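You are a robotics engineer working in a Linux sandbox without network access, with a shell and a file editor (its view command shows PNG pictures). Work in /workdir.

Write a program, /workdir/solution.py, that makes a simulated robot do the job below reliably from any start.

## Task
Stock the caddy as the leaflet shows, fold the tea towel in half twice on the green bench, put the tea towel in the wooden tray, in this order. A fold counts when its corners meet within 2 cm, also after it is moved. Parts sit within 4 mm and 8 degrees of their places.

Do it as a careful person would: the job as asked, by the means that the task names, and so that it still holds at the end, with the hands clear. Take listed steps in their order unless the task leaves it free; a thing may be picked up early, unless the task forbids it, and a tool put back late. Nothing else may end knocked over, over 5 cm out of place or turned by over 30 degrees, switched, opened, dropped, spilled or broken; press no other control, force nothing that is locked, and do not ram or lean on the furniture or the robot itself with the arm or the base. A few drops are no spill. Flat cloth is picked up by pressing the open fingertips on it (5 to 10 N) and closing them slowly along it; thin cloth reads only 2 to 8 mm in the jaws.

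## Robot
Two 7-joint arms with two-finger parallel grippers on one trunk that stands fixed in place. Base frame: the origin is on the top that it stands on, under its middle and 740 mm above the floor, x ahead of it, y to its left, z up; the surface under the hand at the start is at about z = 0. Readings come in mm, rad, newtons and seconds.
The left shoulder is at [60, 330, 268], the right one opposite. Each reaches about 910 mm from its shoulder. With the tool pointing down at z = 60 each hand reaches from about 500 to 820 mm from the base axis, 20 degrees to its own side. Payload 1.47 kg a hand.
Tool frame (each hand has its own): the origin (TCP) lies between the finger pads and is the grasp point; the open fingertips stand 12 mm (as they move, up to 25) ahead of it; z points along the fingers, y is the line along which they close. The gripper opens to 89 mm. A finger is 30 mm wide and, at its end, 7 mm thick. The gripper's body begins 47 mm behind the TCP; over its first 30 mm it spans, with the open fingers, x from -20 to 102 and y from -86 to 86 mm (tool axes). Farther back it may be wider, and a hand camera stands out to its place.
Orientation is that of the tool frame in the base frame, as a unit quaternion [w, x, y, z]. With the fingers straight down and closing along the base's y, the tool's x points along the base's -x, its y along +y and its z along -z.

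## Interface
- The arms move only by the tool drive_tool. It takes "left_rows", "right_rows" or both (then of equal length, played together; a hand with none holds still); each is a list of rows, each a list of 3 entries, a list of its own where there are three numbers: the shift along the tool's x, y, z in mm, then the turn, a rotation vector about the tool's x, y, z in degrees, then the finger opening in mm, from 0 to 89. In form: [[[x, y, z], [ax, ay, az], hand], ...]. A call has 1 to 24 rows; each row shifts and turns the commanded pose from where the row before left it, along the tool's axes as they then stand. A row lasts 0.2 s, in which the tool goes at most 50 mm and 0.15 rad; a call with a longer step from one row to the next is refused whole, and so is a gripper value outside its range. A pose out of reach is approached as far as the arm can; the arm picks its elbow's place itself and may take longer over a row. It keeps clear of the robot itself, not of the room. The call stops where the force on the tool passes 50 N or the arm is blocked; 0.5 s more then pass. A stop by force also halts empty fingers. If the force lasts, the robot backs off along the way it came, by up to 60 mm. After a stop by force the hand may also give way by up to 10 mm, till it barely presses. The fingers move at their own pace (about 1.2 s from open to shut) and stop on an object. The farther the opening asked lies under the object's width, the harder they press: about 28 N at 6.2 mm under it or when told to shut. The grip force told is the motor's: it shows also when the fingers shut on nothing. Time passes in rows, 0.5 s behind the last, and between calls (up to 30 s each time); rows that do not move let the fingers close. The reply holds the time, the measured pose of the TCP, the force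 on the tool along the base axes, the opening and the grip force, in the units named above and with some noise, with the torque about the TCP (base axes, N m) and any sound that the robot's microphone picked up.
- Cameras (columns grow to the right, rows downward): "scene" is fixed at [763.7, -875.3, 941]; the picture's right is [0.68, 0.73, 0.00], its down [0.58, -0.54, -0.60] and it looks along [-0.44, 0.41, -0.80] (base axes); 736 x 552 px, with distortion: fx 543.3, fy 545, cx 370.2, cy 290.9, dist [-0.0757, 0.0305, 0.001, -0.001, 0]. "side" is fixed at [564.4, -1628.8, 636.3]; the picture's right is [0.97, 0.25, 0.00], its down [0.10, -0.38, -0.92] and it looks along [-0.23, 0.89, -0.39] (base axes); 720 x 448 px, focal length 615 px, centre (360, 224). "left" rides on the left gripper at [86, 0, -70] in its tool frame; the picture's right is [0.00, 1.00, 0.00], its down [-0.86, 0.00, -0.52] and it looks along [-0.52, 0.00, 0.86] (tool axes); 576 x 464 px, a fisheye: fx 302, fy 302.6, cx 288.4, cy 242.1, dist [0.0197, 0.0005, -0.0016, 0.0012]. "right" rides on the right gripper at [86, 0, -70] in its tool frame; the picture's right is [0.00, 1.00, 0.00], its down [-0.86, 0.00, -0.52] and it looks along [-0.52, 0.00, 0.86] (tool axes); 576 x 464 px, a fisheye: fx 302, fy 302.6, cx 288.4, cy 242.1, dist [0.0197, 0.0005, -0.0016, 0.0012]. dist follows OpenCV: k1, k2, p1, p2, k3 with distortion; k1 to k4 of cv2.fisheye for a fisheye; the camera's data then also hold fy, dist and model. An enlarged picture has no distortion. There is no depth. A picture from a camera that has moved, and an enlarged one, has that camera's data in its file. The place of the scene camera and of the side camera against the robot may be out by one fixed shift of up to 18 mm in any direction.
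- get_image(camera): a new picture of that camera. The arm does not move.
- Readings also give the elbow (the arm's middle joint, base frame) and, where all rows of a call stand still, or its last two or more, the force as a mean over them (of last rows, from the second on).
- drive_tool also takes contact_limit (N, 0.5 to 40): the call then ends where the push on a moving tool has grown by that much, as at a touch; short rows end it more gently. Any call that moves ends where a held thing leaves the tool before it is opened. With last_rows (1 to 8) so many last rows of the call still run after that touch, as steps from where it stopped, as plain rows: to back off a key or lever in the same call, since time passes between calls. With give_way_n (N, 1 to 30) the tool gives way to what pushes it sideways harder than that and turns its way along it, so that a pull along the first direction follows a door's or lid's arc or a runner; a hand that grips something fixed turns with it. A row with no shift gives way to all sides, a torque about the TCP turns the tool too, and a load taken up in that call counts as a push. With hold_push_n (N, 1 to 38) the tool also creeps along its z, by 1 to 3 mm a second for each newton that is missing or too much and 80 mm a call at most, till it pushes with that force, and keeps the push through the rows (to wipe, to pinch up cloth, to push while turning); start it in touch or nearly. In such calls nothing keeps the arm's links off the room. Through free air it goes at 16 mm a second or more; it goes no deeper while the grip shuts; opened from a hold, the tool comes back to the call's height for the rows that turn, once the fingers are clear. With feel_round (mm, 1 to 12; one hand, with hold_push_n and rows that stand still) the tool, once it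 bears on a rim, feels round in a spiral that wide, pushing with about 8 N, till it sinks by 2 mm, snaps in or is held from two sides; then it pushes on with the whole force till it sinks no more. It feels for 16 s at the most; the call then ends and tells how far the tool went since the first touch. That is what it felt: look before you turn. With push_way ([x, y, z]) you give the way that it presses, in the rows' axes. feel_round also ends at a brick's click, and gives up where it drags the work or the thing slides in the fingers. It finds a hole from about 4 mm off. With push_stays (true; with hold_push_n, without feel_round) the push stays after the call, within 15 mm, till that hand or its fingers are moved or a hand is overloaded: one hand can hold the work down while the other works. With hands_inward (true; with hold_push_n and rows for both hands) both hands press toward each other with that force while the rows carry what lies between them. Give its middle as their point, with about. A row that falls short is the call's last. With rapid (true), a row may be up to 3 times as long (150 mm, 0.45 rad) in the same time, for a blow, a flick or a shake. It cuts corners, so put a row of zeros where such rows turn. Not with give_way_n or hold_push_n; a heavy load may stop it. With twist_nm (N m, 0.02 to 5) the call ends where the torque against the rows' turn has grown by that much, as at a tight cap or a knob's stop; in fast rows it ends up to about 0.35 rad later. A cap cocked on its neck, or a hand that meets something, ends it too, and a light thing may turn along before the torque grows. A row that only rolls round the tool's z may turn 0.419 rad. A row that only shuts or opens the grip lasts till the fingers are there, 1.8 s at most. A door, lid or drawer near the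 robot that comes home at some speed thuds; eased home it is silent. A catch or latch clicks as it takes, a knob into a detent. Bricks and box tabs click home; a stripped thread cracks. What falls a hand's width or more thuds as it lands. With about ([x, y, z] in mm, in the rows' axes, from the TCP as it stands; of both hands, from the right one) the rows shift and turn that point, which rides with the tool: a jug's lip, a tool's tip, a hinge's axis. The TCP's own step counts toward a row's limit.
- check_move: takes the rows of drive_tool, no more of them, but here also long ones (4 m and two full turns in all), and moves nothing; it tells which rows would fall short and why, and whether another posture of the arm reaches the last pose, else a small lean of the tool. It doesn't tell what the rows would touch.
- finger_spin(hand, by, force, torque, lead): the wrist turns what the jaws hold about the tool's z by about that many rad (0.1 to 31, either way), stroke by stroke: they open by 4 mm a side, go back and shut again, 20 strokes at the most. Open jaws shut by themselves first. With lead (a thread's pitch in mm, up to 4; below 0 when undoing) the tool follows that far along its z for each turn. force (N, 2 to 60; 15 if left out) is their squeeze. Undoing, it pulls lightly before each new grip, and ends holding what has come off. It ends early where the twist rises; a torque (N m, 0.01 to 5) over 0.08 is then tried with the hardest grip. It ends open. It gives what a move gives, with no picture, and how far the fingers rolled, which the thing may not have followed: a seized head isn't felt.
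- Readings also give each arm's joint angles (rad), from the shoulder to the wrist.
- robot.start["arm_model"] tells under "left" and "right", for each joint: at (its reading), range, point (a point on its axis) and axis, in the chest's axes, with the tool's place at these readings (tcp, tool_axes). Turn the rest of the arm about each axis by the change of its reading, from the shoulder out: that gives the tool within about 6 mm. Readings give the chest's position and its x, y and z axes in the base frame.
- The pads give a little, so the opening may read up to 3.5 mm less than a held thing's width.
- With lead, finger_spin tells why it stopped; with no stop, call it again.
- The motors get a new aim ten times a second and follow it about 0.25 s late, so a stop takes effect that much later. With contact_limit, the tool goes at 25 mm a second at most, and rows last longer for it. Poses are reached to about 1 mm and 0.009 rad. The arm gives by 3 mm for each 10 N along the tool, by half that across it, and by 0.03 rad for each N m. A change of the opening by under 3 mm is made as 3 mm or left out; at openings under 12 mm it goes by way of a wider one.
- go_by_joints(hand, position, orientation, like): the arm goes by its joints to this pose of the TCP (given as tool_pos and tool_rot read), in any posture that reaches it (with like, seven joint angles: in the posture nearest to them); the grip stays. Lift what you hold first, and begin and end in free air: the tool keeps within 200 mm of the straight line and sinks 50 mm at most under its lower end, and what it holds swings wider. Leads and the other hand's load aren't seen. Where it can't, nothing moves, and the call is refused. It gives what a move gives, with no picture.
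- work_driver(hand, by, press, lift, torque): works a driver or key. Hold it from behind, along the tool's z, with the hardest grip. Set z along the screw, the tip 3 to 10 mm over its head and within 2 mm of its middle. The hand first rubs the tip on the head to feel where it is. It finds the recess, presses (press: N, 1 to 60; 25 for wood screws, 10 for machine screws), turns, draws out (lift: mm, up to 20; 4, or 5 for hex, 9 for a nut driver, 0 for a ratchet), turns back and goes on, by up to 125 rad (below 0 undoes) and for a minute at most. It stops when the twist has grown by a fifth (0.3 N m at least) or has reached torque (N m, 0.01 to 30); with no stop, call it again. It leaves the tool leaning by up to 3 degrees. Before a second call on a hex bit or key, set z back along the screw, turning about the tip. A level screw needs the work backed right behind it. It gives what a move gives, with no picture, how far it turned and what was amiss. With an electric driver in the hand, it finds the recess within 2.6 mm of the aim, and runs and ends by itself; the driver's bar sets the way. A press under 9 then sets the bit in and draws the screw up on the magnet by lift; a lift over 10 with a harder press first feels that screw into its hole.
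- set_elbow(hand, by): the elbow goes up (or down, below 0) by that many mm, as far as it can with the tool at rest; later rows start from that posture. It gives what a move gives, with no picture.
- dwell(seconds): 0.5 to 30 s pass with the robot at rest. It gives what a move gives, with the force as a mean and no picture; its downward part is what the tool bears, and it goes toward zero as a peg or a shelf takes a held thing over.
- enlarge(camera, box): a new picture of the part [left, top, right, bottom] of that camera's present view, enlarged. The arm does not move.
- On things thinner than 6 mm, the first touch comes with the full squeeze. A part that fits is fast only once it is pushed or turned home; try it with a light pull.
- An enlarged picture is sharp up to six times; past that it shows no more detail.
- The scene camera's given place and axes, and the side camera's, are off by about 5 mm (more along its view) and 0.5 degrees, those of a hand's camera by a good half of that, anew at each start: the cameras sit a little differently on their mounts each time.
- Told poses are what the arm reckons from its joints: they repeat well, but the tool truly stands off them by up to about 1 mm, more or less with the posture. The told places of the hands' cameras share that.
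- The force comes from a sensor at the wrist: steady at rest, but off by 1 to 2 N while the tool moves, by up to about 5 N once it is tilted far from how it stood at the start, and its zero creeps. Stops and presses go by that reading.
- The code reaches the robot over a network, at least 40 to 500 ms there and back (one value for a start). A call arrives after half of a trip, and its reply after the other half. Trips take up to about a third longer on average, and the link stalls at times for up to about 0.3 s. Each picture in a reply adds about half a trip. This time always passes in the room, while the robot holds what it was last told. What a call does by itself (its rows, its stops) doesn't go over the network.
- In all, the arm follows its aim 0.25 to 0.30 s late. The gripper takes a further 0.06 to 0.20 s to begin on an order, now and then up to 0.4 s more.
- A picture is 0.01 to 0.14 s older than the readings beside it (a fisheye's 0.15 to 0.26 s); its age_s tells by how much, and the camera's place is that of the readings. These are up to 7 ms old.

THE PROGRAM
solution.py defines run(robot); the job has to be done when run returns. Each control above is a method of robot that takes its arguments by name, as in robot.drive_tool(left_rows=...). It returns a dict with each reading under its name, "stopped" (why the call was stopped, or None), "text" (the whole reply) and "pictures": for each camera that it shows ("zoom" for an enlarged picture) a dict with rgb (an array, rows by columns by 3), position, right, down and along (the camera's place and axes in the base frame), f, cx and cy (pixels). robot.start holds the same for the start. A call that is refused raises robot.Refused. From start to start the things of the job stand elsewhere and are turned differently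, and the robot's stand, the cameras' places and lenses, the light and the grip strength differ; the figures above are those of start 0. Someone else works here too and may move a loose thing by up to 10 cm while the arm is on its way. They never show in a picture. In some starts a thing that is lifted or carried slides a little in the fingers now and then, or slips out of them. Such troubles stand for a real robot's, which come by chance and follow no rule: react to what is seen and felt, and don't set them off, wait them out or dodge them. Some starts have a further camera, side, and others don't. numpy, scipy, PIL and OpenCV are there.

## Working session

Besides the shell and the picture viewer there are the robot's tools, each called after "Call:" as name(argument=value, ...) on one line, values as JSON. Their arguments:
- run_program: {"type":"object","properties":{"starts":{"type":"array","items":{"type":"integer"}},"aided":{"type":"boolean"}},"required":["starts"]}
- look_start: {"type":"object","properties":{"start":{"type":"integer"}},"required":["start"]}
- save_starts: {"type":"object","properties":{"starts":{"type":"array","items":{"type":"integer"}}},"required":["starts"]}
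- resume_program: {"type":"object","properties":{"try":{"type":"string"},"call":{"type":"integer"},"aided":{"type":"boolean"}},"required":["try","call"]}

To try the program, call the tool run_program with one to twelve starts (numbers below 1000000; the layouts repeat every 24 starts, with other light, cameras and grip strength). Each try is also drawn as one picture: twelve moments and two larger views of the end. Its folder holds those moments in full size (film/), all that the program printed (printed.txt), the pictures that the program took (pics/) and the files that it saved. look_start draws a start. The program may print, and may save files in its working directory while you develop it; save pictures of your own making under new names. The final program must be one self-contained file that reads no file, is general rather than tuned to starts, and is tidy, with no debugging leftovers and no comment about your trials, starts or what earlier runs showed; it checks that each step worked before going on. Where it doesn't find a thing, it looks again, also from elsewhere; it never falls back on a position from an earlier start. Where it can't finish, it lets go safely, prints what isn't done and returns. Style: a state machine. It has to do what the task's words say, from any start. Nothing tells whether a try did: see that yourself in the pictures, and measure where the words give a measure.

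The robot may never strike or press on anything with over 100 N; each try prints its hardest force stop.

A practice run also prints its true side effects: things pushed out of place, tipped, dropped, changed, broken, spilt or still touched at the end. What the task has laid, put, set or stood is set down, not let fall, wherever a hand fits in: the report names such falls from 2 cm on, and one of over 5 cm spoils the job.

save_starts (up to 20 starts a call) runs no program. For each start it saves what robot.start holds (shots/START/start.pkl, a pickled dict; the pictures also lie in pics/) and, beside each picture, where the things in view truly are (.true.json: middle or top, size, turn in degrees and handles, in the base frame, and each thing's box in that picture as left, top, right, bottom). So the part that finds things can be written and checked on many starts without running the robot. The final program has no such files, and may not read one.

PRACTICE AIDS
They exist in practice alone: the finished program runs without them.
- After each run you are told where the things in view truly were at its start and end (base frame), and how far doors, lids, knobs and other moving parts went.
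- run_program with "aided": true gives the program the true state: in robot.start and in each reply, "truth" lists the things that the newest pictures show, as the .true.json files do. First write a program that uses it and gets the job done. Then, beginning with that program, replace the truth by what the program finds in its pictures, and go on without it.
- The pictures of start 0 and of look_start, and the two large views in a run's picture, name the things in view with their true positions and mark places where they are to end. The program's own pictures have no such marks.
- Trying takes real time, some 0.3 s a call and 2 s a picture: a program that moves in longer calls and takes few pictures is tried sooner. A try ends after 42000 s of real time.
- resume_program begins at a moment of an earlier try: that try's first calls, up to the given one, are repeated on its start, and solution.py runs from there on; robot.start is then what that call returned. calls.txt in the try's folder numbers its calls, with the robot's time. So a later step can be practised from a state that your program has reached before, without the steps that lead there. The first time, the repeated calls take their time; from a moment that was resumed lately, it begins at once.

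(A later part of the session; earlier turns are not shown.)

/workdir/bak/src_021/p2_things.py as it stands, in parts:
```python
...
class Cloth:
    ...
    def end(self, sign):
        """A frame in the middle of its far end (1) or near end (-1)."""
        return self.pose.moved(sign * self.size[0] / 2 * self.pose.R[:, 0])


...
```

```bash
cd /workdir && cat dev/log.py dev/var.py dev/vis.py dev/towel.py src/p9_run.py src/p4_move.py
```

```text
# ---- dev logging
import pickle as _pk, builtins as _b
def log(*a):
    with open('log.txt', 'a') as f: _b.print(*a, file=f)
print = lambda *a: log('## PRINT', *a)
np.set_printoptions(suppress=True, precision=2, linewidth=200)
SHOTS = []; CTX = {}
def _rec(robot, name):
    f = getattr(robot, name)
    def g(**k):
        r = f(**k); A = CTX.get('arms')
        if name in ('get_image', 'enlarge'):
            T = r.get('truth'); T = T['things'] if isinstance(T, dict) else T
            ps = [{k: v for k, v in p.items() if k != 'rgb'} for p in r['pictures'].values()]
            if name == 'enlarge' and SHOTS and k['camera'] == 'right': SHOTS[-1]['pics'] += ps
            elif k['camera'] == 'right':
                J = CTX.get('job'); m = CTX['eyes'].mount
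                SHOTS.append(dict(tag=CTX.get('state'), truth=T, reading={k: v for k, v in A.reading.items() if k not in ('truth', 'pictures')}, pics=ps, mount=(m.p, m.R), job=_pk.dumps(plain({k: v for k, v in vars(J).items() if k not in ('arms', 'eyes', 'kinematics', 'way', 'fixtures')}))))
            _pk.dump(SHOTS, open('shots.pkl', 'wb')); log('   pic', len(SHOTS)-1, name, k['camera'])
            towel(r)
        else:
            hs = [h for h in HANDS if h+'_rows' in k or k.get('hand') == h]
            log('  ', name[:5], r['clock'], *['%s n%d %s F%s g%s(%s) q%s' % (h[0], len(k.get(h+'_rows', [])), r[h+'_tool_pos'], r[h+'_wrist_force'], r[h+'_finger_gap'], r[h+'_finger_force'], np.round(r[h+'_joint angles'], 1).tolist()) for h in hs], (r['stopped'] or '')[:90], 'HEARD' if 'heard' in r['text'] else '')
            towel(r)
        return r
    return g
def towel(r):
    T = r.get('truth'); T = T['things'] if isinstance(T, dict) else T
    for t in T or []:
        if t['name'] == 'tea towel' and type(CTX.get('job')).__name__ == 'Folding' and t['own_corners'] != CTX.get('corners'):
            CTX['corners'] = t['own_corners']; c = np.array(t['own_corners']); d = np.linalg.norm(c[:, None]-c[None], axis=2)
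            log('     TOWEL', CTX['state'], c.round().astype(int).tolist(), 'd01 %.0f d23 %.0f max %.0f' % (d[0, 1], d[2, 3], d.max()), 'top', t['top_z'], t['centre'])
def plain(x):
    if isinstance(x, Pose): return ('Pose', x.p, x.R)
    if isinstance(x, Part): return ('Part', x.kind.name, x.foot, x.axis)
    if isinstance(x, Cloth): return None
    if isinstance(x, Hole): return ('Hole', HOLES.index(x))
    if isinstance(x, Kind): return ('Kind', x.name)
    if isinstance(x, dict): return {plain(k): plain(v) for k, v in x.items()}
    if isinstance(x, list): return [plain(v) for v in x]
    return x if isinstance(x, (int, float, str, np.ndarray, type(None), tuple)) else None
class Spy:
    def __init__(s, robot):
        s.start, s.Refused = robot.start, robot.Refused
        for n in ('drive_tool', 'go_by_joints', 'get_image', 'enlarge', 'dwell', 'set_elbow'): setattr(s, n, _rec(robot, n))
def _state(cls, n):
    f = getattr(cls, n)
    def g(self):
        CTX.update(state=n, job=self, arms=self.arms, eyes=self.eyes); log('>>', n, self.arms.reading['clock'], getattr(getattr(getattr(self, 'part', None), 'kind', None), 'name', '') if n in ('approach', 'insert', 'set_aside') else '')
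        return f(self)
    g.__name__ = n; setattr(cls, n, g)
for _c in [globals()[n] for n in ('Stocking', 'Folding') if n in globals()]:
    _names = list(vars(_c)); _first = _names.index('get_bearings' if _c.__name__ == 'Stocking' else 'begin')
    for _n in _names[_first:]:
        if not _n.startswith('_'): _state(_c, _n)
def _tell(n, show):
    f = globals()[n]
    def g(*a):
        r = f(*a); log('     ', n, *show(r, a)); return r
    globals()[n] = g
_tell('fit_load', lambda r, a: (r[0].foot, r[0].axis, 'd', r[0].foot-a[2].foot, '%.1fdeg fit %.2f' % (angle_between(r[0].axis, a[2].axis), r[1])))
_tell('fit_caddy', lambda r, a: (r[0].p, 'd', r[0].p-a[1].p, 'fit %.2f' % r[1]))
_tell('find_part', lambda r, a: (r[0].kind.name, r[0].middle, '%.0fdeg fit %.2f' % (r[0].lean, r[1])))
_tell('calibrate', lambda r, a: (r[1].p, np.degrees(turn_of(r[1].R)), r[2]))
_pz = lambda p: p and (p.p, round(angle_of(p.R[:, 0]), 1))
_tell('find_front_edge', lambda r, a: (_pz(r),))
_tell('find_tray', lambda r, a: (_pz(r),))
_tell('find_towel', lambda r, a: r and (_pz(r.pose), r.size.round(), [r.farthest(ORIGIN, *d)[:2].astype(int).tolist() for d in ((1, -.5), (-1, -1))]) or (None,))
_run = run
def run(robot):
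    _run(Spy(robot)); log('## END')

# ---- dev: variants
SLACK = ((0.89, 1.03, 22, 28), (0.85, 0.86, 22, 28), (0.41, 0.5, 20, 22), (0, 0.085, 16, 16))
_hold = Folding.check_hold
def _check(self, *h):
    self.eyes.robot.get_image(camera='scene'); return _hold(self, *h)
Folding.check_hold = _check
_run0 = run
def run(robot):
    k = start_id(robot); v = {}
    if k % 3 == 2: v['LAYING'] = SLACK
    if k % 3 == 1: v['PINCH_BIAS'] = -1.0
    v['INSETS'] = {'strip': (70., 48.)[k//3 % 2], 'packet': (70., 48.)[k//6 % 2]}
    globals().update(v); log('## variant', v); _run0(robot)
import sys, time; sys.path.insert(0,'/workdir/dev')
from lay import *; from data import *
exec(''.join(open(f).read() for f in sorted(glob.glob('/workdir/src/p[0-8]*.py')))); exec(open('/workdir/dev/truth.py').read())
from PIL import ImageDraw
def tool(r,h='right'):
    w,x,y,z=r['reading'][h+'_tool_rot']; return Pose(vec(*r['reading'][h+'_tool_pos']),Rotation.from_quat([x,y,z,w]).as_matrix())
def pics(r,mount=ORIGIN,h='right'):
    return [Picture(rgb(p),mount,hand_covers(tool(r,h),r['reading'][h+'_finger_gap'])) for p in r['pics']]
PAL=np.array([(0,160,0),(255,255,255),(20,20,20),(200,140,80),(110,60,20),(255,230,0),(255,120,0),(220,0,40),(150,0,220),(0,130,255)],float)
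def classes(P):
    L=P.likeness; im=L@PAL[:L.shape[2]]+(1-L.sum(2,keepdims=True))*vec(128,128,128); im[~P.clear]*=.5; return im.astype(np.uint8)
def draw(P,*outs,s=1):
    im=P.data['rgb'].copy(); im[~P.clear]=im[~P.clear]//2+60; im=Image.fromarray(im).resize((im.shape[1]*s,im.shape[0]*s),Image.BICUBIC); d=ImageDraw.Draw(im)
    for o,c in zip(outs,['red','cyan','yellow','magenta','lime','white','blue']*9):
        pts=o[0][o[2]] if isinstance(o,(tuple,list)) else o
        for u,v in (P.project(pts)+.5)*s: d.ellipse((u-1.2,v-1.2,u+.8,v+.8),fill=c)
    return np.array(im)
def sheet(ims,cols,out='/workdir/tmp/a.png',S=1):
    h=max(i.shape[0] for i in ims); w=max(i.shape[1] for i in ims); M=np.zeros((h*-(-len(ims)//cols),w*cols,3),np.uint8)
    for n,i in enumerate(ims): M[n//cols*h:n//cols*h+i.shape[0],n%cols*w:n%cols*w+i.shape[1]]=i
    Image.fromarray(M).resize((int(M.shape[1]*S),int(M.shape[0]*S)),Image.LANCZOS).save(out)
CAL=pickle.load(open('/workdir/tmp/cal.pkl','rb')) if os.path.exists('/workdir/tmp/cal.pkl') else {}
def mount(k): return Pose(*CAL[k][2:])
def kind_of(n): return BRUSH if n=='brush' else BEAKER if n=='beaker' else BOTTLES[n.split()[0]]
def unplain(x):
    if isinstance(x,tuple) and x and isinstance(x[0],str):
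        if x[0]=='Pose': return Pose(x[1],x[2])
        if x[0]=='Part': return Part(kind_of(x[1]),x[2],x[3])
        if x[0]=='Cloth': return Cloth(Pose(x[1],x[2]),x[3])
        if x[0]=='Hole': return HOLES[x[1]]
        if x[0]=='Kind': return kind_of(x[1])
    if isinstance(x,dict): return {unplain(k):unplain(v) for k,v in x.items()}
    if isinstance(x,list): return [unplain(v) for v in x]
    return x
def job(r,cls=None):
    S=(cls or Stocking).__new__(cls or Stocking); vars(S).update(unplain(pickle.loads(r['job']))); return S
def rpics(r): return pics(r,Pose(*r['mount']))
np.set_printoptions(suppress=True,precision=2,linewidth=200)
def ortho(P,x0,x1,y0,y1,z=0,s=2.0,marks=()):
    """top view: up = +x, left = +y"""
    xs=np.arange(x1,x0,-1/s); ys=np.arange(y1,y0,-1/s); pts=at_height(grid(xs,ys),z).reshape(len(xs),len(ys),3)
    im=cv2.remap(P.data['rgb'],P.project(pts).astype(np.float32),None,cv2.INTER_CUBIC)
    for m,c in zip(marks,[(0,0,255),(0,255,255),(255,0,255),(255,255,0),(0,0,0)]):
        for p in np.atleast_2d(m):
            p=np.r_[p,z][:3]; c0=P.camera.p; q=c0+(p-c0)*(c0[2]-z)/(c0[2]-p[2]); cv2.circle(im,(int((y1-q[1])*s),int((x1-q[0])*s)),1 if len(np.atleast_2d(m))>8 else 2,c,-1)
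    return im
def tcorners(r): return np.array([t['own_corners'] for t in r['truth'] if t['name']=='tea towel'][0])

# ---- dev: towel only
Stocking.read_leaflet = lambda self: None
# ------------------------------------------------------------------------------------- the job

def work_through(state, recover, robot, patience):
    """Runs a state machine to its end; tells whether it got there before its patience ran out."""
    for _ in range(40 * patience):
        try:
            state = state()
        except (Trouble, robot.Refused) as trouble:
            print(f"{state.__name__}: {trouble}")
            patience -= 1
            if patience < -1:
                break
            state = recover
        else:
            if state is None:
                return True
            if patience < 0:
                break
    return False


def run(robot):
    arms = Arms(robot)
    eyes = Eyes(robot, arms)
    stocking = Stocking(arms, eyes, Kinematics(robot.start, HAND))
    if not work_through(stocking.get_bearings, stocking.recover, robot, 12):
        print("Not done: the caddy is not stocked, and the tea towel is neither folded nor in the tray.")
        return
    folding = Folding(stocking)
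    if not work_through(folding.begin, folding.recover, robot, 6):
        print("Not done: the tea towel is not " + ("in the tray." if folding.folds == 2 else "folded twice and in the tray."))


# -------------------------------------------------------------------------------------- motion

class Arms:
    """Drives the tools along poses and keeps the latest readings."""

    def __init__(self, robot):
        self.robot, self.reading = robot, robot.start
        self.opening = {hand: min(89.0, self.gap(hand)) for hand in HANDS}

    def pose(self, hand):
        w, x, y, z = self.reading[f"{hand}_tool_rot"]
        return Pose(vec(*self.reading[f"{hand}_tool_pos"]), Rotation.from_quat([x, y, z, w]).as_matrix())

    def joints(self, hand):
        return vec(*self.reading[f"{hand}_joint angles"])

    def gap(self, hand):
        return self.reading[f"{hand}_finger_gap"]

    def force(self, hand):
        return vec(*self.reading[f"{hand}_wrist_force"])

    def play(self, ways, openings=None, **options):
        """Plays poses, one a row, for each hand; tells why the robot stopped early, or None."""
        rows = {}
        for hand, poses in ways.items():
            asked = np.broadcast_to(self.opening[hand] if openings is None else openings, len(poses))
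            rows[hand] = [[a.inner(b.p).tolist(), np.degrees(turn_of(a.R.T @ b.R)).tolist(), float(opening)]
                          for a, b, opening in zip([self.pose(hand), *poses], poses, asked)]
        count = len(next(iter(rows.values())))
        for chunk in np.array_split(np.arange(count), -(-count // 24)):
            self.reading = self.robot.drive_tool(
                **{f"{hand}_rows": rows[hand][chunk[0]:chunk[-1] + 1] for hand in rows}, **options)
            self.opening.update({hand: rows[hand][chunk[-1]][2] for hand in rows})
            if self.reading["stopped"]:
                break
        return self.reading["stopped"]

    def follow(self, ways, openings=None):
        """Plays poses through free air; the hands have to arrive."""
        stopped = self.play(ways, openings)
        for hand, poses in ways.items():
            if stopped or length(self.pose(hand).p - poses[-1].p) > 8:
                raise Trouble(stopped or f"the {hand} hand fell short of its aim")

    def move(self, hand, *poses, step=40.0, opening=None):
        self.follow({hand: stepped([self.pose(hand), *poses], step)}, opening)

    def feel(self, hand, pose, step, limit):
        """Goes toward a pose until the hand meets something; tells how far it stayed away."""
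        self.play({hand: stepped([self.pose(hand), pose], step)}, contact_limit=limit)
        return length(self.pose(hand).p - pose.p)

    def grip(self, hand, opening):
        """Moves the fingers alone, and tells where they have come to rest."""
        self.play({hand: [self.pose(hand)] * 2}, opening)
        return self.gap(hand)

    def take_posture(self, hand, joints, play=0.3):
        """Swings the elbow, with the tool high and free, to be near these joints if it can."""
        pose = self.pose(hand)
        if np.abs(self.joints(hand) - joints).max() > play:
            with contextlib.suppress(self.robot.Refused):
                self.reading = self.robot.go_by_joints(
                    hand=hand, position=pose.p.tolist(), like=list(joints),
                    orientation=np.roll(Rotation.from_matrix(pose.R).as_quat(), 1).tolist())
```

```bash
cd /workdir && grep -v '^   pic' runs/022_start2/log.txt | cut -c1-200 | sed -n '1,22p'; echo ...; grep -v '^   pic' runs/022_start2/log.txt | cut -c1-220 | sed -n '/>> lift_out/,$p' | head -26; for k in 0 1 2 3 4 5 6 7 8 9 10 11; do echo "s$k: $(grep '## PRINT' runs/022_start$k/log.txt | cut -c10-60 | uniq -c | tr -s ' ' | tr '\n' ';')"; done
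```

```text
## variant {'LAYING': ((0.89, 1.03, 22, 28), (0.85, 0.86, 22, 28), (0.41, 0.5, 20, 22), (0, 0.085, 16, 16)), 'INSETS': {'strip': 70.0, 'packet': 70.0}}
>> get_bearings 0.0 
   drive 3.4 l n14 [510.4, 70.5, 269.5] F[-0.1, -0.5, -0.6] g88.8(0.0) q[0.6, 0.1, -0.1, 1.8, 0.0, 1.2, -1.1]  
   drive 6.8 l n14 [529.6, 220.3, 229.0] F[0.2, -0.2, -0.7] g88.8(0.2) q[0.5, 0.0, -0.3, 2.0, 0.0, 1.1, 0.2]  
   drive 9.2 r n5 [208.7, -690.4, 320.1] F[0.2, 0.2, 0.0] g88.8(0.1) q[-1.3, -0.3, 0.1, 2.1, 0.0, 1.4, 1.9]  
   drive 13.1 r n15 [290.1, -759.8, 300.1] F[0.4, 0.4, 0.3] g88.8(0.0) q[-1.2, 0.0, 0.1, 1.8, -0.0, 1.3, 0.5]  
   drive 17.7 r n15 [370.2, -689.4, 340.7] F[0.1, 0.1, -0.1] g88.8(0.0) q[-1.0, 0.0, 0.2, 1.7, -0.1, 1.5, -0.8]  
      fit_caddy [ 161.82 -680.4    -3.26] d [-1.95 -1.63 -3.26] fit 0.67
      calibrate [1.38 0.2  0.48] [-0.18 -0.01 -0.09] 0.9906651108518086
   go_by 23.7 r n0 [370.4, -689.4, 340.5] F[0.2, 0.1, -0.2] g88.8(0.0) q[0.5, 0.6, -1.7, 1.6, 0.5, 1.6, -1.3]  
>> read_leaflet 23.7 
>> begin 23.7 
   go_by 26.4 r n0 [370.3, -689.7, 341.2] F[0.1, 0.2, 0.0] g88.8(0.0) q[-0.8, 0.0, -0.1, 1.7, -0.0, 1.5, -0.8]  
     TOWEL begin [[449, -121, 1], [166, -119, 1], [157, -482, 1], [440, -485, 1]] d01 283 d23 283 max 464 top 3.0 [300.0, -306.0, 1.0]
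>> look_over 26.4 
   drive 30.0 r n15 [401.6, -279.7, 328.9] F[0.3, 0.0, 0.1] g88.8(0.0) q[-0.4, -0.5, 0.4, 2.2, 0.2, 1.4, -0.1]  
      find_front_edge (array([518.78,   0.  ,   0.  ]), 0.1)
      find_tray (array([317.5,  11. ,   0. ]), 0.0)
      find_towel (array([ 300.78, -303.76,    0.  ]), 89.0) [377. 292.] [[443, -480], [157, -480]]
>> pinch 30.0 
## PRINT pinch: there is no way to the towel
>> recover 30.0 
...
>> lift_out 125.5 
   drive 129.8 r n15 [526.4, -167.4, 131.1] F[0.4, 0.2, -0.4] g82.0(0.0) q[0.8, 0.4, -0.5, 1.9, 0.2, 1.1, 1.7]  
   drive 132.2 r n5 [542.5, -166.1, 88.7] F[0.3, 0.7, -0.6] g82.0(0.1) q[0.5, 1.0, -0.4, 1.0, 0.4, 1.9, 1.6]  
      find_towel (array([ 458.94, -164.43,    0.  ]), 2.2) [188. 151.] [[555, -229], [370, -239]]
   drive 134.0 r n3 [538.0, -168.0, 15.4] F[0.2, 0.6, -0.6] g82.0(0.1) q[0.5, 1.1, -0.4, 1.1, 0.4, 1.8, 1.6]  
   drive 136.8 r n7 [506.2, -167.9, 14.5] F[0.4, 0.7, -0.6] g82.0(0.2) q[0.5, 0.9, -0.4, 1.3, 0.4, 1.6, 1.6]  
   drive 138.6 r n6 [507.2, -167.7, 50.1] F[0.3, 0.8, -0.6] g82.0(0.1) q[0.5, 0.9, -0.4, 1.3, 0.4, 1.7, 1.6]  
   drive 141.2 r n10 [544.0, -166.9, 29.9] F[0.1, 0.9, -0.1] g10.8(26.3) q[0.4, 1.1, -0.4, 1.0, 0.4, 1.8, 1.6]  
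     TOWEL lift_out [[382, -239, 4], [392, -236, 6], [383, -238, 1], [383, -242, 3]] d01 11 d23 4 max 11 top 29.0 [469.0, -171.0, 5.0]
## PRINT lift_out: the towel is not in the right hand's fingers
>> recover 141.2 
   drive 143.3 r n8 [572.0, -166.6, 132.5] F[0.1, 0.8, -0.7] g10.8(26.1) q[0.3, 1.2, -0.2, 0.4, 0.3, 2.2, 1.8]  
     TOWEL recover [[487, -239, 3], [496, -235, 6], [484, -238, 1], [488, -242, 2]] d01 10 d23 6 max 13 top 132.0 [535.0, -170.0, 56.0]
## PRINT recover: the right hand fell short of its aim
>> recover 143.3 
   drive 144.1 l n1 [529.9, 220.1, 229.9] F[-0.1, -0.3, -0.7] g24.5(0.0) q[0.1, 0.0, 0.1, 2.0, -0.0, 1.1, 0.2]  
   drive 145.0 r n2 [569.9, -166.2, 143.6] F[0.4, 0.7, -0.9] g10.8(25.8) q[0.2, 1.2, 0.1, 0.5, 0.1, 2.2, 1.8]  
     TOWEL recover [[505, -238, 4], [514, -234, 6], [500, -239, 1], [506, -241, 2]] d01 10 d23 6 max 16 top 143.0 [539.0, -170.0, 64.0]
## PRINT recover: the right hand fell short of its aim
>> recover 145.0 
   drive 145.8 l n1 [530.3, 219.6, 229.9] F[0.0, -0.6, -0.8] g24.5(0.1) q[0.1, 0.0, 0.1, 2.0, -0.0, 1.1, 0.2]  
   drive 146.6 r n2 [567.5, -166.6, 162.0] F[0.2, 0.9, -1.0] g10.8(25.9) q[0.2, 1.2, 0.1, 0.3, 0.1, 2.3, 1.9]  
     TOWEL recover [[558, -224, -6], [555, -223, 8], [556, -222, -39], [567, -228, -9]] d01 14 d23 33 max 47 top 162.0 [548.0, -169.0, 78.0]
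## PRINT recover: the right hand fell short of its aim
>> recover 146.6 
   drive 147.3 l n1 [530.2, 220.1, 230.2] F[-0.1, -0.6, -0.5] g24.5(0.1) q[0.1, 0.0, 0.1, 2.0, -0.0, 1.1, 0.2]  
s0:  1 pinch: there is no way to the towel; 2 look_over: the towel's corners do not meet; 1 look_over: the towel is not seen to lie flat; 1 look_over: the towel's corners do not meet; 2 look_over: the towel is not seen to lie flat; 1 Not done: the tea towel is not in the tray.;
s1:  3 pinch: there is no way to the towel;
s2:  2 pinch: there is no way to the towel; 1 lift_out: the towel is not in the right hand's fing; 5 recover: the right hand fell short of its aim; 1 Not done: the tea towel is not in the tray.;
s3: 
s4: 
s5:  2 pinch: there is no way to the towel;
s6:  1 pinch: there is no way to the towel; 1 lift_out: the towel is not in the right hand's fing; 3 recover: the right hand fell short of its aim; 2 lift_out: the towel's end does not jut over the ben; 1 Not done: the tea towel is not in the tray.;
s7:  1 pinch: there is no way to the towel; 1 look_over: the towel's corners do not meet; 1 look_over: the towel is not seen to lie flat; 2 look_over: the towel's corners do not meet; 1 look_over: the towel is not seen to lie flat; 1 look_over: the towel's corners do not meet; 1 Not done: the tea towel is not in the tray.;
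s8:  3 pinch: there is no way to the towel; 1 look_over: the towel's corners do not meet; 1 lift_out: the towel is not in the right hand's fing; 3 recover: the right hand fell short of its aim; 1 Not done: the tea towel is not in the tray.;
s9: 
s10:  1 pinch: there is no way to the towel;
s11:  1 pinch: there is no way to the towel;
```

```bash
cd /workdir && cat src/p3_plan.py; sed -n 1,60p src/p7_stock.py
```

```text
# ------------------------------------------------------------------------------------ planning

ELBOW_BACK_LIMIT = -90.0        # the walls behind the bench and to its left
ELBOW_LEFT_LIMIT = 400.0
JAW_PLAY = 12.0                 # by how much the jaws open wider than a part that they go round
LEAST_ROOM = 6.0                # between the hand and other things
AMPLE_ROOM = 18.0
APPROACH = 70.0                 # how far above a grasp the hand stops to look
CARRY_HEIGHT = 60.0
HOVER = 16.0                    # how far above the caddy's top a part stops to be lined up


class Kinematics:
    """One arm's joints, to foresee the postures that it takes along a way."""

    def __init__(self, start, hand):
        model, chest = start["arm_model"][hand], vec(*start["chest position"])
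        self.rest, self.range = np.array(model["at"]), np.array(model["range"])
        self.points, self.axes = np.array(model["point"]) + chest, unit(np.array(model["axis"]))
        self.tool = Pose(np.array(model["tcp"]) + chest, np.array(model["tool_axes"]).T)

    def forward(self, joints):
        """The tool's pose, and a point and the axis of each joint."""
        turned, shifted, points, axes = np.eye(3), np.zeros(3), [], []
        for point, axis, angle in zip(self.points, self.axes, joints - self.rest):
            points.append(turned @ point + shifted)
            axes.append(turned @ axis)
            turned = turned @ rotation(axis * angle)
            shifted = points[-1] - turned @ point
        return Pose(turned @ self.tool.p + shifted, turned @ self.tool.R), np.array(points), np.array(axes)

    def solve(self, pose, joints, tries=25):
        """The joints nearest to the given ones that reach the pose and their points, or None."""
        for _ in range(tries):
            tool, points, axes = self.forward(joints)
            error = np.r_[(pose.p - tool.p) / 300, cv2.Rodrigues(pose.R @ tool.R.T)[0].ravel()]
            if np.abs(error).max() < 3e-3:
                return joints, points
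            jacobian = np.vstack([np.cross(axes, tool.p - points).T / 300, axes.T])
            error *= min(1.0, 0.2 / length(error))
            change = jacobian.T @ np.linalg.solve(jacobian @ jacobian.T + 1e-3 * np.eye(6), error)
            joints = np.clip(joints + change, *self.range.T)
        return None

    def follow(self, poses, joints, obstacles):
        """The joints after these poses; None if one is out of reach or the arm meets something."""
        for pose in poses:
            solution = self.solve(pose, joints)
            if solution is None:
                return None
            jump = np.abs(solution[0] - joints).max()
            joints, points = solution
            slack = np.minimum(joints - self.range[:, 0], self.range[:, 1] - joints).min()
            if (slack < 0.06 or jump > 0.5 or joints[3] > 2.9 or joints[5] < 0.2
                    or length(points[5] - points[0]) > 635
                    or points[2:4, 0].min() < ELBOW_BACK_LIMIT or points[2:4, 1].max() > ELBOW_LEFT_LIMIT
                    or points[3:, 2].min() < 100
                    or min(distance_to_line(obstacles, *points[[i, i + 1]]) for i in (3, 4, 5)) < 65):
                return None
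        return joints


def distance_to_line(points, start, end):
    way = end - start
    shares = np.clip((points - start) @ way / max(way @ way, 1e-9), 0, 1)
    return np.sqrt(((points - start - shares[:, None] * way) ** 2).sum(1).min(initial=1e9))


def hand_boxes(opening):
    """Boxes round one half of the hand: least and greatest x, y and z in the tool frame."""
    tip, pad = fingertip(opening), opening / 2
    return np.array([
        [(-15, pad, tip - 10), (15, pad + 7, tip)],             # fingertip
        [(-15, pad, tip - 38), (15, pad + 14, tip - 10)],       # finger
        [(-17, pad, tip - 56), (17, pad + 28, tip - 38)],       # finger joint
        [(-17, 0, -77), (17, 52 + 0.4 * opening, tip - 56)],    # links
        [(-22, 0, -100), (32, 52, -47)],                        # body
        [(-33, 0, -160), (41, 52, -100)],
        [(-54, 0, -130), (-31, 24, -86)],                       # plug
        [(30, 0, -135), (108, 14, -68)],                        # camera
        [(-45, 0, -290), (45, 45, -160)]], float)               # wrist


def clearance(poses, opening, obstacles, load=None):
    """The least distance of the obstacles from the hand, and from its load, at these poses."""
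    boxes = hand_boxes(opening)
    middles, halves = boxes.mean(1), (boxes[:, 1] - boxes[:, 0]) / 2
    least = 100.0
    for pose in poses:
        points = pose.inner(obstacles)
        if load is not None:
            least = min(least, distance_to_line(points, load.foot, load.at(load.kind.height)) - load.kind.radius)
        points[:, 1] = np.abs(points[:, 1])
        points = points[points[:, 1] < 140]
        beyond = np.maximum(np.abs(points[:, None] - middles) - halves, 0)
        least = min(least, np.sqrt((beyond ** 2).sum(2).min(initial=1e9)))
        upward = np.abs(pose.R[2]) * (1, -1, 1)
        lowest = pose.p[2] + middles @ (pose.R[2, 0], upward[1], pose.R[2, 2]) - halves @ np.abs(upward)
        least = min(least, lowest[2:].min())
    return least


def detours(start, end):
    """Ways between two poses, ever higher: arches, and ways straight up, across and down."""
    shares = np.linspace(0, 1, 6)
    for rise, long_way in itertools.product((0, 40, 80, 130, 180), (False, True)):
        inner = blend(start, end, shares, long_way)[1:-1]
        yield [start, *[pose.raised(rise) for pose in inner], end]
        top = max(start.p[2], end.p[2]) + rise
        yield [start, *blend(*[pose.raised(top - pose.p[2]) for pose in (start, end)], shares, long_way), end]


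def route(kinematics, joints, start, end, opening, obstacles, load=None):
    """A free way between two poses, as (poses, joints at its end); or None."""
    wanted = min(25.0, 0.8 * clearance([start, end], opening, obstacles, load))
    for corners in detours(start, end):
        poses = stepped(corners)
        if clearance(poses, opening, obstacles, load) >= wanted:
            reached = kinematics.follow(poses, joints, obstacles)
            if reached is not None:
                return poses, reached
    return None


def grip_width(load):
    """What the fingers close on: a part that was taken aslant is held by its body."""
    return load.kind.width if load.axis[2] < -0.9 else 2 * load.kind.radius


def over(grasp, distance):
    """The pose over a grasp from which the fingers come down without a sideways sweep."""
    closing = grasp.R[:, 1]
    return grasp.moved(distance * unit(UP - closing[2] * closing))


def grasps(part):
    """Tool poses that grip the part, each with a small charge for being less handy."""
    kind = part.kind
    if part.lean < 30:
        upright = rotation(swing(UP, part.axis))
        return [(fingertips_at(part.at(kind.grip), upright @ hanging(side), kind.width), abs(side) / 90)
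                for side in range(-180, 180, 15)]
    # A lying part is taken aslant, so that the hand comes from above also when the part stands.
    options = []
    along = part.at(min(71.0, 0.9 * kind.height))
    for slant, roll in itertools.product((45, 38, 31, 52), (0, -12, 12, -24, 24)):
        closing = rotation(np.radians(roll) * part.axis) @ unit(np.cross(part.axis, UP))
        upward = np.cross(closing, part.axis)
        z = -np.sin(np.radians(slant)) * part.axis - np.cos(np.radians(slant)) * upward
        x = -np.cos(np.radians(slant)) * part.axis + np.sin(np.radians(slant)) * upward
        depth = min(13.0, along[2] - 2.0) - (kind.radius + 14) * abs(closing[2]) * 0.6
        axes = np.column_stack([x, np.cross(z, x), z])
        pose = fingertips_at(along - depth * upward + 15 * x, axes, 2 * kind.radius)
        options.append((pose, abs(slant - 45) / 5 + abs(roll) / 3))
    return options


def standing(load, foot, axes):
    """The tool pose, with axes near the given ones, that stands its load upright on a point."""
    axes = rotation(swing(axes @ load.axis, UP)) @ axes
    return Pose(foot - axes @ load.foot, axes)


def way_off(pose):
    """The way on which the open fingers leave a part that they have set down."""
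    return [pose, pose.backed(40), pose.backed(40).raised(90)]


def landings(load, foot, obstacles, least_room=LEAST_ROOM):
    """Tool poses that stand the load on this point, the best first, each with its merit."""
    options = []
    for side in range(-180, 180, 15):
        pose = standing(load, foot, hanging(side))
        room = clearance([pose.raised(70), pose.raised(30), *way_off(pose)], grip_width(load) + 8, obstacles)
        if room > least_room:
            options.append((pose, min(room, AMPLE_ROOM) - abs(side) / 90))
    return sorted(options, key=lambda option: -option[1])


def above(landing, load, height=HOVER):
    """The pose over a landing in which the load's foot is so much higher than the caddy."""
    return landing.raised(CADDY_TOP + height - load.carried_by(landing).foot[2])


def way_to_land(kinematics, joints, start, load, options, obstacles):
    """The way to the pose above the first of these landings that the arm can do, or None."""
    for landing, _ in options:
        high = above(landing, load, HOVER + 16)
        found = route(kinematics, joints, start, high, grip_width(load), obstacles, load)
        if found and kinematics.follow(stepped([high, *way_off(landing)]), found[1], obstacles) is not None:
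            return found[0] + stepped([high, above(landing, load)], 8)
    return None


def lifted(grasp, load):
    """The pose over a grasp in which the load hangs clear of what stands on the bench."""
    return over(grasp, max(30.0, CARRY_HEIGHT - load.carried_by(grasp).skin()[:, 2].min()))


def choose_grasp(kinematics, joints, start, choices):
    """The best grasp that the arm can carry through, among choices of (part, foot, obstacles).

    Gives the part, the foot, the grasp and the way to the pose above it, or None.
    """
    options = []
    for part, foot, obstacles in choices:
        ends = {}
        for grasp, charge in grasps(part):
            load = part.relative_to(grasp)
            room = clearance([over(grasp, d) for d in (0, 30, APPROACH)], grip_width(load) + JAW_PLAY, obstacles)
            if room > LEAST_ROOM:
                slant = round(load.axis[2], 2)
                if slant not in ends:
                    ends[slant] = landings(load, foot, obstacles)[:6]
                if ends[slant]:
                    merit = min(room, AMPLE_ROOM) - charge + ends[slant][0][1]
                    options.append((merit, part, foot, obstacles, grasp, ends[slant]))
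    for _, part, foot, obstacles, grasp, ends in sorted(options, key=lambda option: -option[0])[:30]:
        load, approach = part.relative_to(grasp), over(grasp, APPROACH)
        found = route(kinematics, joints, start, approach, grip_width(load) + JAW_PLAY,
                      np.vstack([obstacles, part.skin()]))
        reached = found and kinematics.follow(stepped([approach, grasp, lifted(grasp, load)]), found[1], obstacles)
        if reached is not None and way_to_land(kinematics, reached, lifted(grasp, load), load, ends, obstacles):
            return part, foot, grasp, found[0]
    return None


# --------------------------------------------------------------------------- stocking the caddy

HAND = "right"
LEFT_HALF_TURNED = Pose(vec(510, 70, 270), hanging(-90))        # its wrist turns this way round only
LEFT_AT_REST = Pose(vec(530, 220, 230), hanging(0))
HOME = Pose(vec(370, -690, 340), hanging(0, 4, 0))
HOME_JOINTS = (0.42, 0.65, -1.7, 1.6, 0.51, 1.67, -1.28)        # the elbow is swung forward
TURNED_LOOKOUTS = [Pose(vec(210, -690, 320), hanging(180)), Pose(vec(290, -760, 300), hanging(-90))]
LOOKOUTS = [HOME, *[Pose(vec(x, y, 330), hanging(side)) for x, y, side in (
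    (390, -540, 0), (300, -820, 0), (220, -680, 0), (460, -720, 0), (380, -340, 0), (290, -760, -90))]]
SHIFTS_AT_THE_RIM = (0, 0, 1.2, -1.2, 0, 2.4, -2.4, 3.6)        # along the camera's line of sight


class Stage:
    """A part of the job as a state machine. Each state returns the next one, and the last None."""

    def __init__(self, arms, eyes, kinematics):
        self.arms, self.eyes, self.kinematics = arms, eyes, kinematics

    def obstacles(self):
        raise NotImplementedError

    def travel(self, goal, opening=89):
        """Takes the empty hand to a pose by a free way, if there is one."""
        here = self.arms.pose(HAND)
        if length(here.p - goal.p) < 5 and length(turn_of(here.R.T @ goal.R)) < 0.03:
            return True
        found = route(self.kinematics, self.arms.joints(HAND), here, goal, self.arms.opening[HAND], self.obstacles())
        if found:
            late = np.arange(len(found[0])) >= len(found[0]) // 2
            self.arms.follow({HAND: found[0]}, np.where(late, opening, self.arms.opening[HAND]))
        return bool(found)

    def look_round(self, lookouts):
        """Yields the views gathered so far, from one lookout after the other."""
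        views = []
        for pose in lookouts:
            if self.travel(pose):
                views.append(self.eyes.look())
                yield views


class Stocking(Stage):
    def __init__(self, arms, eyes, kinematics):
        super().__init__(arms, eyes, kinematics)
        self.caddy = self.leaflet = None
        self.plan = {}          # the kind of part for each hole, in the leaflet's order of steps
        self.filled = []        # holes that have their part
        self.loose = []         # parts that are not in the caddy
        self.snags = []         # points at which the fingers met something unforeseen
        self.part = self.hole = self.foot = self.grasp = self.load = self.way = None
        self.width, self.misses = 0.0, 0

    # ---- what is known of the bench

    @property
    def free_holes(self):
        return [hole for hole in HOLES if hole not in self.filled]

    def parts(self, but=None):
```

```bash
cd /workdir
cat src/p5_pic.py | sed -n 1,219p; sed -n '/def chart/,$p' src/p6_find.py; sed -n '/class Cloth/,$p' src/p2_things.py
```

```text
# ------------------------------------------------------------------------------------ pictures

# Logarithms of red over green, blue over green and brightness, counted from the bench's green:
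# their means and their spreads.
COLOURS = {
    "green": ((0.0, 0.0, -0.1), (0.06, 0.06, 0.6)),
    "white": ((0.24, 0.14, 0.2), (0.08, 0.11, 0.45)),
    "black": ((0.15, 0.05, -1.1), (0.14, 0.16, 0.4)),
    "wood": ((0.51, -0.18, 0.15), (0.09, 0.12, 0.35)),
    "dark wood": ((0.55, -0.19, -0.9), (0.12, 0.14, 0.5)),
    "yellow": ((0.41, -0.85, 0.3), (0.10, 0.35, 0.4)),
    "orange": ((0.88, -0.70, 0.3), (0.18, 0.35, 0.5)),
    "red": ((1.0, 0.13, 0.2), (0.25, 0.12, 0.5)),
    "purple": ((0.58, 0.79, -0.1), (0.18, 0.25, 0.6)),
    "blue": ((-0.4, 0.42, -0.1), (0.24, 0.16, 0.7))}


class Picture:
    """A picture and its camera; mount is the camera's true pose within its told one."""

    def __init__(self, data, mount=ORIGIN, covers=()):
        self.data, self.covers = data, covers
        self.rgb = cv2.GaussianBlur(data["rgb"].astype(np.float32), (0, 0), 0.6)
        told = Pose(vec(*data["position"]), np.column_stack([data["right"], data["down"], data["along"]]))
        self.camera = Pose(told.outer(mount.p), told.R @ mount.R)
        self.focal, self.centre = vec(data["f"], data.get("fy", data["f"])), vec(data["cx"], data["cy"])

    def without(self, covers):
        """The same picture, but for what these clouds of points cover."""
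        other = copy.copy(self)
        other.likeness, other.covers = self.likeness, [*self.covers, *covers]
        vars(other).pop("clear", None)
        return other

    def project(self, points):
        x, y, z = np.moveaxis(self.camera.inner(points), -1, 0)
        model, k = self.data.get("model"), self.data.get("dist")
        if model == "fisheye":
            radius = np.maximum(np.hypot(x, y), 1e-9)
            angle = np.minimum(np.arctan2(radius, z), 1.5)
            scale = angle * np.polyval([*k[::-1], 1], angle ** 2) / radius
            x, y = x * scale, y * scale
        else:
            x, y = x / np.maximum(z, 1), y / np.maximum(z, 1)
            if model:
                square = np.minimum(x * x + y * y, 2)
                scale = np.polyval([k[4], k[1], k[0], 1], square)
                x, y = (x * scale + 2 * k[2] * x * y + k[3] * (square + 2 * x * x),
                        y * scale + k[2] * (square + 2 * y * y) + 2 * k[3] * x * y)
        return np.stack([x, y], -1) * self.focal + self.centre

    def cells(self, points):
        """The row and the column at which points show, or of the border where they lie outside."""
        pixels = np.clip(self.project(points) + 0.5, 0, vec(*self.rgb.shape[1::-1]) - 1).astype(int)
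        return pixels[..., 1], pixels[..., 0]

    @cached_property
    def clear(self):
        """Where the picture shows the room: not its border, its dark corners or what covers it."""
        mask = np.zeros(self.rgb.shape[:2], np.uint8)
        mask[3:-3, 3:-3] = 1
        if self.data.get("model") == "fisheye":
            rows, columns = np.indices(mask.shape)
            mask[np.hypot(columns - self.centre[0], rows - self.centre[1]) > 1.05 * self.focal[0]] = 0
        for points in self.covers:
            cv2.fillConvexPoly(mask, cv2.convexHull(self.project(points).clip(-9e3, 9e3).astype(np.int32)), 0)
        return mask.astype(bool)

    @cached_property
    def likeness(self):
        """For each pixel and each of the COLOURS, how sure it is to have that colour."""
        red, green, blue = np.moveaxis(np.log(self.rgb + 8), -1, 0)
        traits = np.dstack([red - green, blue - green, np.maximum(red, np.maximum(green, blue))])
        bench = traits[(traits[..., 0] < -0.1) & (traits[..., 1] < -0.1) & (green > 4)]
        traits -= np.median(bench, 0) if len(bench) > 2000 else (-0.19, -0.26, 5.0)
        odds = np.dstack([(1 + (((traits - mean) / spread) ** 2).sum(2) / 8) ** -6 for mean, spread in COLOURS.values()])
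        return (odds / (odds.sum(2, keepdims=True) + 2e-3)).astype(np.float32)

    def shows(self, colours, cells=(slice(None), slice(None))):
        """How sure these cells, or all, are to have one of the colours."""
        return sum(self.likeness[(*cells, list(COLOURS).index(colour))] for colour in colours)

    def edges(self, points, tangents, reach):
        """The picture's edges within reach (mm) of these points.

        Gives a pixel on each edge, the edge's normal in the picture, and whether there is one.
        """
        pixels = self.project(points)
        along = unit(self.project(points + 0.2 * tangents) - pixels + 1e-9)
        normals = along[:, ::-1] * (1, -1)
        span = np.maximum(reach * self.focal[0] / np.linalg.norm(points - self.camera.p, axis=1), 1.5)
        offsets = np.arange(-int(span.max()) - 4, int(span.max()) + 5.0)
        lines = pixels[:, None] + offsets[:, None] * normals[:, None]
        profiles = np.mean([cv2.remap(self.rgb, (lines + shift * along[:, None]).astype(np.float32), None,
                                      cv2.INTER_LINEAR, borderMode=cv2.BORDER_REPLICATE) for shift in (-2, 0, 2)], 0)
        slopes = np.linalg.norm(ndimage.gaussian_filter1d(profiles, 0.9, axis=1, order=1), axis=2)
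        before, at, after = slopes[:, :-2], slopes[:, 1:-1], slopes[:, 2:]
        places = offsets[1:-1] + 0.5 * (after - before) / np.maximum(2 * at - before - after, 1e-6)
        strength = at / (profiles.mean((1, 2))[:, None] + 40)
        peaks = (at >= before) & (at > after) & (strength > 0.025) & (np.abs(places) < span[:, None])
        merit = peaks * np.minimum(strength, 0.2) ** 0.5 * np.exp(-np.minimum((places / span[:, None]) ** 2, 9))
        best = np.take_along_axis(places * peaks, merit.argmax(1)[:, None], 1)
        return pixels + best * normals, normals, peaks.any(1)


def fit_edges(pictures, outline, spreads, reaches):
    """Fits values, which start at zero, so that an outline lies on the pictures' edges.

    outline(values, picture) gives points, their tangents and which of them face the camera.
    Returns the values and the share of the outline that lies on edges.
    """
    spreads = np.asarray(spreads, float)
    values, support = np.zeros(len(spreads)), 0.0
    for reach in reaches:
        errors, slopes, slack, expected = [np.zeros(0)], [np.zeros((0, len(values)))], [np.zeros(0)], 1
        for picture in pictures:
            points, tangents, facing = outline(values, picture)
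            used = np.flatnonzero(facing & picture.clear[picture.cells(points)])
            if not len(used):
                continue
            expected += len(used)
            pixels, normals, found = picture.edges(points[used], tangents[used], reach)
            scale = np.linalg.norm(points[used] - picture.camera.p, axis=1) / picture.focal[0]
            noise = np.hypot(0.12, 0.6 * scale)
            misses = np.array([((picture.project(outline(values + step, picture)[0][used]) - pixels) * normals).sum(1)
                               for step in np.vstack([0 * values, 0.01 * np.diag(spreads)])]) * scale / noise
            errors.append(misses[0, found])
            slopes.append((misses[1:] - misses[0]).T[found] / 0.01)
            slack.append(np.maximum(1.0, 0.25 * reach / noise[found]))
        errors, slopes, slack = np.concatenate(errors), np.vstack(slopes), np.concatenate(slack)
        change = np.zeros(len(values))
        for _ in range(6):
            weights = (1 + ((errors + slopes @ change) / slack) ** 2 / 2) ** -2 / slack ** 2
            change = -np.linalg.solve((slopes.T * weights) @ slopes + np.eye(len(values)),
                                      (slopes.T * weights) @ errors + values / spreads)
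        values = values + change * spreads
        support = (np.abs(errors + slopes @ change) < 2).sum() / expected
    return values, support


def match(pictures, patches, places, axes):
    """How well coloured patches agree with the pictures, at each of many poses of their frame.

    A patch is (colours, points, normals). Each patch has to agree; what can't be seen counts little.
    """
    scores = np.ones(len(places))
    for colours, points, normals in patches:
        points = points @ axes.transpose(0, 2, 1) + places[:, None]
        normals = np.broadcast_to(normals, points.shape[1:]) @ axes.transpose(0, 2, 1)
        agreed, weight = 0.0, 0.0
        for picture in pictures:
            cells = picture.cells(points)
            seen = np.clip(3 * (unit(picture.camera.p - points) * normals).sum(2) - 0.5, 0, 1) * picture.clear[cells]
            agreed += (seen * picture.shows(colours, cells)).mean(1)
            weight += seen.mean(1)
        scores *= (agreed + 0.005) / (weight + 0.02)
    return scores ** (1 / len(patches))


def hand_covers(pose, opening):
    """Points round the fingers and the body of a hand, which hide things from its camera."""
    boxes = hand_boxes(opening)[:5]
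    boxes[:4, 0, 1] = opening / 2 - 2
    lattice = np.array(list(itertools.product(np.linspace(0, 1, 5), repeat=3)))
    return [pose.outer((low + lattice * (high - low)) * (1, side, 1)) for low, high in boxes for side in (-1, 1)]


def search(pictures, patches, posture, area, step, turns):
    """Where in an area (its least and greatest x and y) these patches match best: (pose, score).

    Their frame keeps the posture's height and slant. It is tried wherever the first patch's
    colour shows, at steps (mm) and turned by each angle of a range.
    """
    pivot = posture.outer(patches[0][1]).mean(0)
    spots = at_height(grid(*[np.arange(low, high, step) for low, high in zip(*area)]), pivot[2])
    votes = 0
    for picture in pictures:
        cells, shown = picture.cells(spots), picture.shows(patches[0][0]) * picture.clear > 0.7
        votes += picture.clear[cells] * np.where(ndimage.maximum_filter(shown, 13)[cells], 2, -1)

    def poses(trials):
        spins = Rotation.from_rotvec(np.outer(np.radians(trials[:, 2]), UP)).as_matrix()
        return spins @ (posture.p - pivot) + at_height(trials[:, :2], pivot[2]), spins @ posture.R

    def scores(trials):
        batches = np.array_split(trials, len(trials) // 2000 + 1)
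        return np.concatenate([match(pictures, patches, *poses(batch)) for batch in batches])

    trials = np.array([(x, y, angle) for x, y, _ in spots[votes > 0] for angle in turns] or [pivot])
    seeds, dice = trials[np.argsort(-scores(trials))[:16]], np.random.default_rng(0)
    for scale in (0.8, 0.6, 0.4, 0.3, 0.2):
        trials = seeds[:, None] + scale * dice.normal(size=(len(seeds), 30, 3)) * (step, step, turns.step)
        trials[:, 0] = seeds
        marks = scores(trials.reshape(-1, 3)).reshape(len(seeds), -1)
        seeds = trials[np.arange(len(seeds)), marks.argmax(1)]
    places, axes = poses(seeds[[marks.max(1).argmax()]])
    return Pose(places[0], axes[0]), marks.max()


class Eyes:
    """Takes pictures with the right hand's camera."""

    def __init__(self, robot, arms):
        self.robot, self.arms, self.mount = robot, arms, ORIGIN

    def look(self):
        time.sleep(0.2)     # a picture lags behind the arm
        return Picture(self.robot.get_image(camera="right")["pictures"]["right"], self.mount,
                       hand_covers(self.arms.pose("right"), self.arms.gap("right")))

    def zoom(self, view, points):
        """An enlarged picture of the part of the present view in which these points lie."""
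        pixels, size = view.project(points), vec(*view.rgb.shape[1::-1])
        half = np.clip(np.ptp(pixels, axis=0).max() / 2 + 14, 48, size.min() / 2 - 2)
        middle = np.clip((pixels.min(0) + pixels.max(0)) / 2, half, size - half)
        box = np.r_[middle - half, middle + half].astype(int).tolist()
        return Picture(self.robot.enlarge(camera="right", box=box)["pictures"]["zoom"], self.mount, view.covers)


def chart(pictures, height, *colour_sets):
    """The middle of the bench from above, in cells: their points, and which show each set of colours."""
    xs, ys = [np.arange(low, high, CELL) for low, high in zip(*MIDDLE)]
    points = at_height(grid(xs, ys), height).reshape(len(xs), len(ys), 3)
    views = [(picture, picture.cells(points)) for picture in pictures]
    count = np.maximum(sum(picture.clear[cells] for picture, cells in views), 1)
    return points, *[sum(picture.shows(colours, cells) * picture.clear[cells] for picture, cells in views) > count / 2
                     for colours in colour_sets]


def grown(mask, distance):
    return ndimage.distance_transform_edt(~mask) * CELL <= distance


def shrunk(mask, distance):
    return ~grown(~mask, distance)


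def largest(mask):
    labels, _ = ndimage.label(mask)
    return mask & (labels == np.bincount(labels[mask], minlength=1).argmax())


def find_front_edge(pictures):
    """A frame on the bench's front edge, with x pointing off the bench; None if it doesn't show."""
    points, green = chart(pictures, 0, ("green",))
    bench = largest(green)
    last = len(bench) - 1 - bench[::-1].argmax(0)
    rim = points[last, np.arange(len(last))][bench.any(0) & (last < len(bench) - 1)]
    if len(rim) < 100:
        return None
    slope, x = stats.siegelslopes(rim[:, 0], rim[:, 1])
    ends = at_height([(x + slope * y, y) for y in rim[[0, -1], 1]], 0)
    (shift, turn), support = fit_edges(pictures, lambda values, _: joined(
        [straight(*nudged(ORIGIN, (values[0], 0, 0, 0, 0, values[1])).outer(ends), 80)]), (4, 1), (5, 3, 2))
    return level_pose(x + shift, 0, turn - np.degrees(slope)) if support > GOOD_FIT else None


def rectangle_round(points):
    """The frame and the size of the least rectangle round these points, the longer side first."""
    middle, size, angle = cv2.minAreaRect(points[:, :2].astype(np.float32))
    angle = (angle + 90 * (size[1] > size[0]) + 45) % 180 - 45
    return level_pose(*middle, angle), vec(max(size), min(size))


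def find_tray(pictures, edge):
    """The tray's frame, with x along its longer side; None unless all its sides show."""
    points, wood = chart(pictures, 0.75 * TRAY_TOP, ("wood", "dark wood"))
    wood = shrunk(wood & (edge.inner(points)[..., 0] < -5), 1)
    if not wood.any():
        return None
    pose, size = rectangle_round(points[wood & largest(grown(wood, 4))])
    return pose if (np.abs(size - TRAY_SIZE - 5) < 18).all() else None


def find_towel(pictures, edge, height):
    """The towel, known by its red stripes; off the bench they alone tell of it."""
    points, red, pale = chart(pictures, height, ("red",), ("white", "red", "black"))
    stripes = grown(shrunk(red, 1), 1)
    if stripes.sum() * CELL ** 2 < 1000:
        return None
    striped, on_bench = largest(shrunk(grown(stripes, 30), 30)), edge.inner(points)[..., 0] < -5
    cloth = points[largest(ndimage.binary_fill_holes(striped | pale & grown(striped, 28) & on_bench))]
    return Cloth(cloth, *rectangle_round(cloth))
class Cloth:
    """The towel as it is seen to lie, open or folded: its points, and the rectangle round them."""
    points: np.ndarray
    pose: Pose
    size: np.ndarray

    def farthest(self, frame, x, y):
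        """Its outermost point in a direction; both are given in a frame."""
        points = frame.inner(self.points)
        return points[(points @ (x, y, 0)).argmax()]

    @property
    def corners(self):
        return np.array([self.farthest(self.pose, *corner)[:2] for corner in CORNERS])

    def middle_at(self, x):
        """Its middle line's point at this distance along it."""
        return self.points[np.abs(self.pose.inner(self.points)[:, 0] - x) < 20].mean(0)


TRAY_SIZE = (230.0, 190.0)
TRAY_TOP = 30.0
REST_TOP = 16.0
CADDY_SIZE = (240.0, 112.0)
CADDY_TOP = 45.0
BEAKER_HOLE = Hole(-85, -18, 25.5, 20)
BOTTLE_HOLES = tuple(Hole(x, -18, 17.1, 20) for x in (-20, 36, 92))
BRUSH_HOLES = tuple(Hole(x, 34, 6.5, 8) for x in (-20, 36, 92))
HOLES = (BEAKER_HOLE,) + BOTTLE_HOLES + BRUSH_HOLES

# The leaflet stands aslant. Its frame lies on the bench under the middle of its lower edge, and
# SHEET has its x along that edge and its y up the page. PLAN is the caddy as drawn from above.
SHEET = Pose(vec(0, 0, 5), rotation(np.radians((60, 0, 0))))
SHEET_SIZE = (420.0, 300.0)
PLAN_MIDDLE, PLAN_SCALE = vec(134.2, 63.8), 0.51


def mouth_of(caddy, hole):
    return caddy.outer(vec(hole.x, hole.y, CADDY_TOP))


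def seated(kind, caddy, hole):
    return Part(kind, caddy.outer(vec(hole.x, hole.y, hole.floor)), UP)


def caddy_skin(caddy):
    top = grid(np.linspace(-0.5, 0.5, 21), np.linspace(-0.5, 0.5, 10)) * CADDY_SIZE
    return caddy.outer(at_height(top, CADDY_TOP))


def leaflet_skin(leaflet):
    page = grid(np.linspace(-0.5, 0.5, 22), np.linspace(0, 1, 16)) * SHEET_SIZE
    return leaflet.outer(SHEET.outer(at_height(page, 0)))
```

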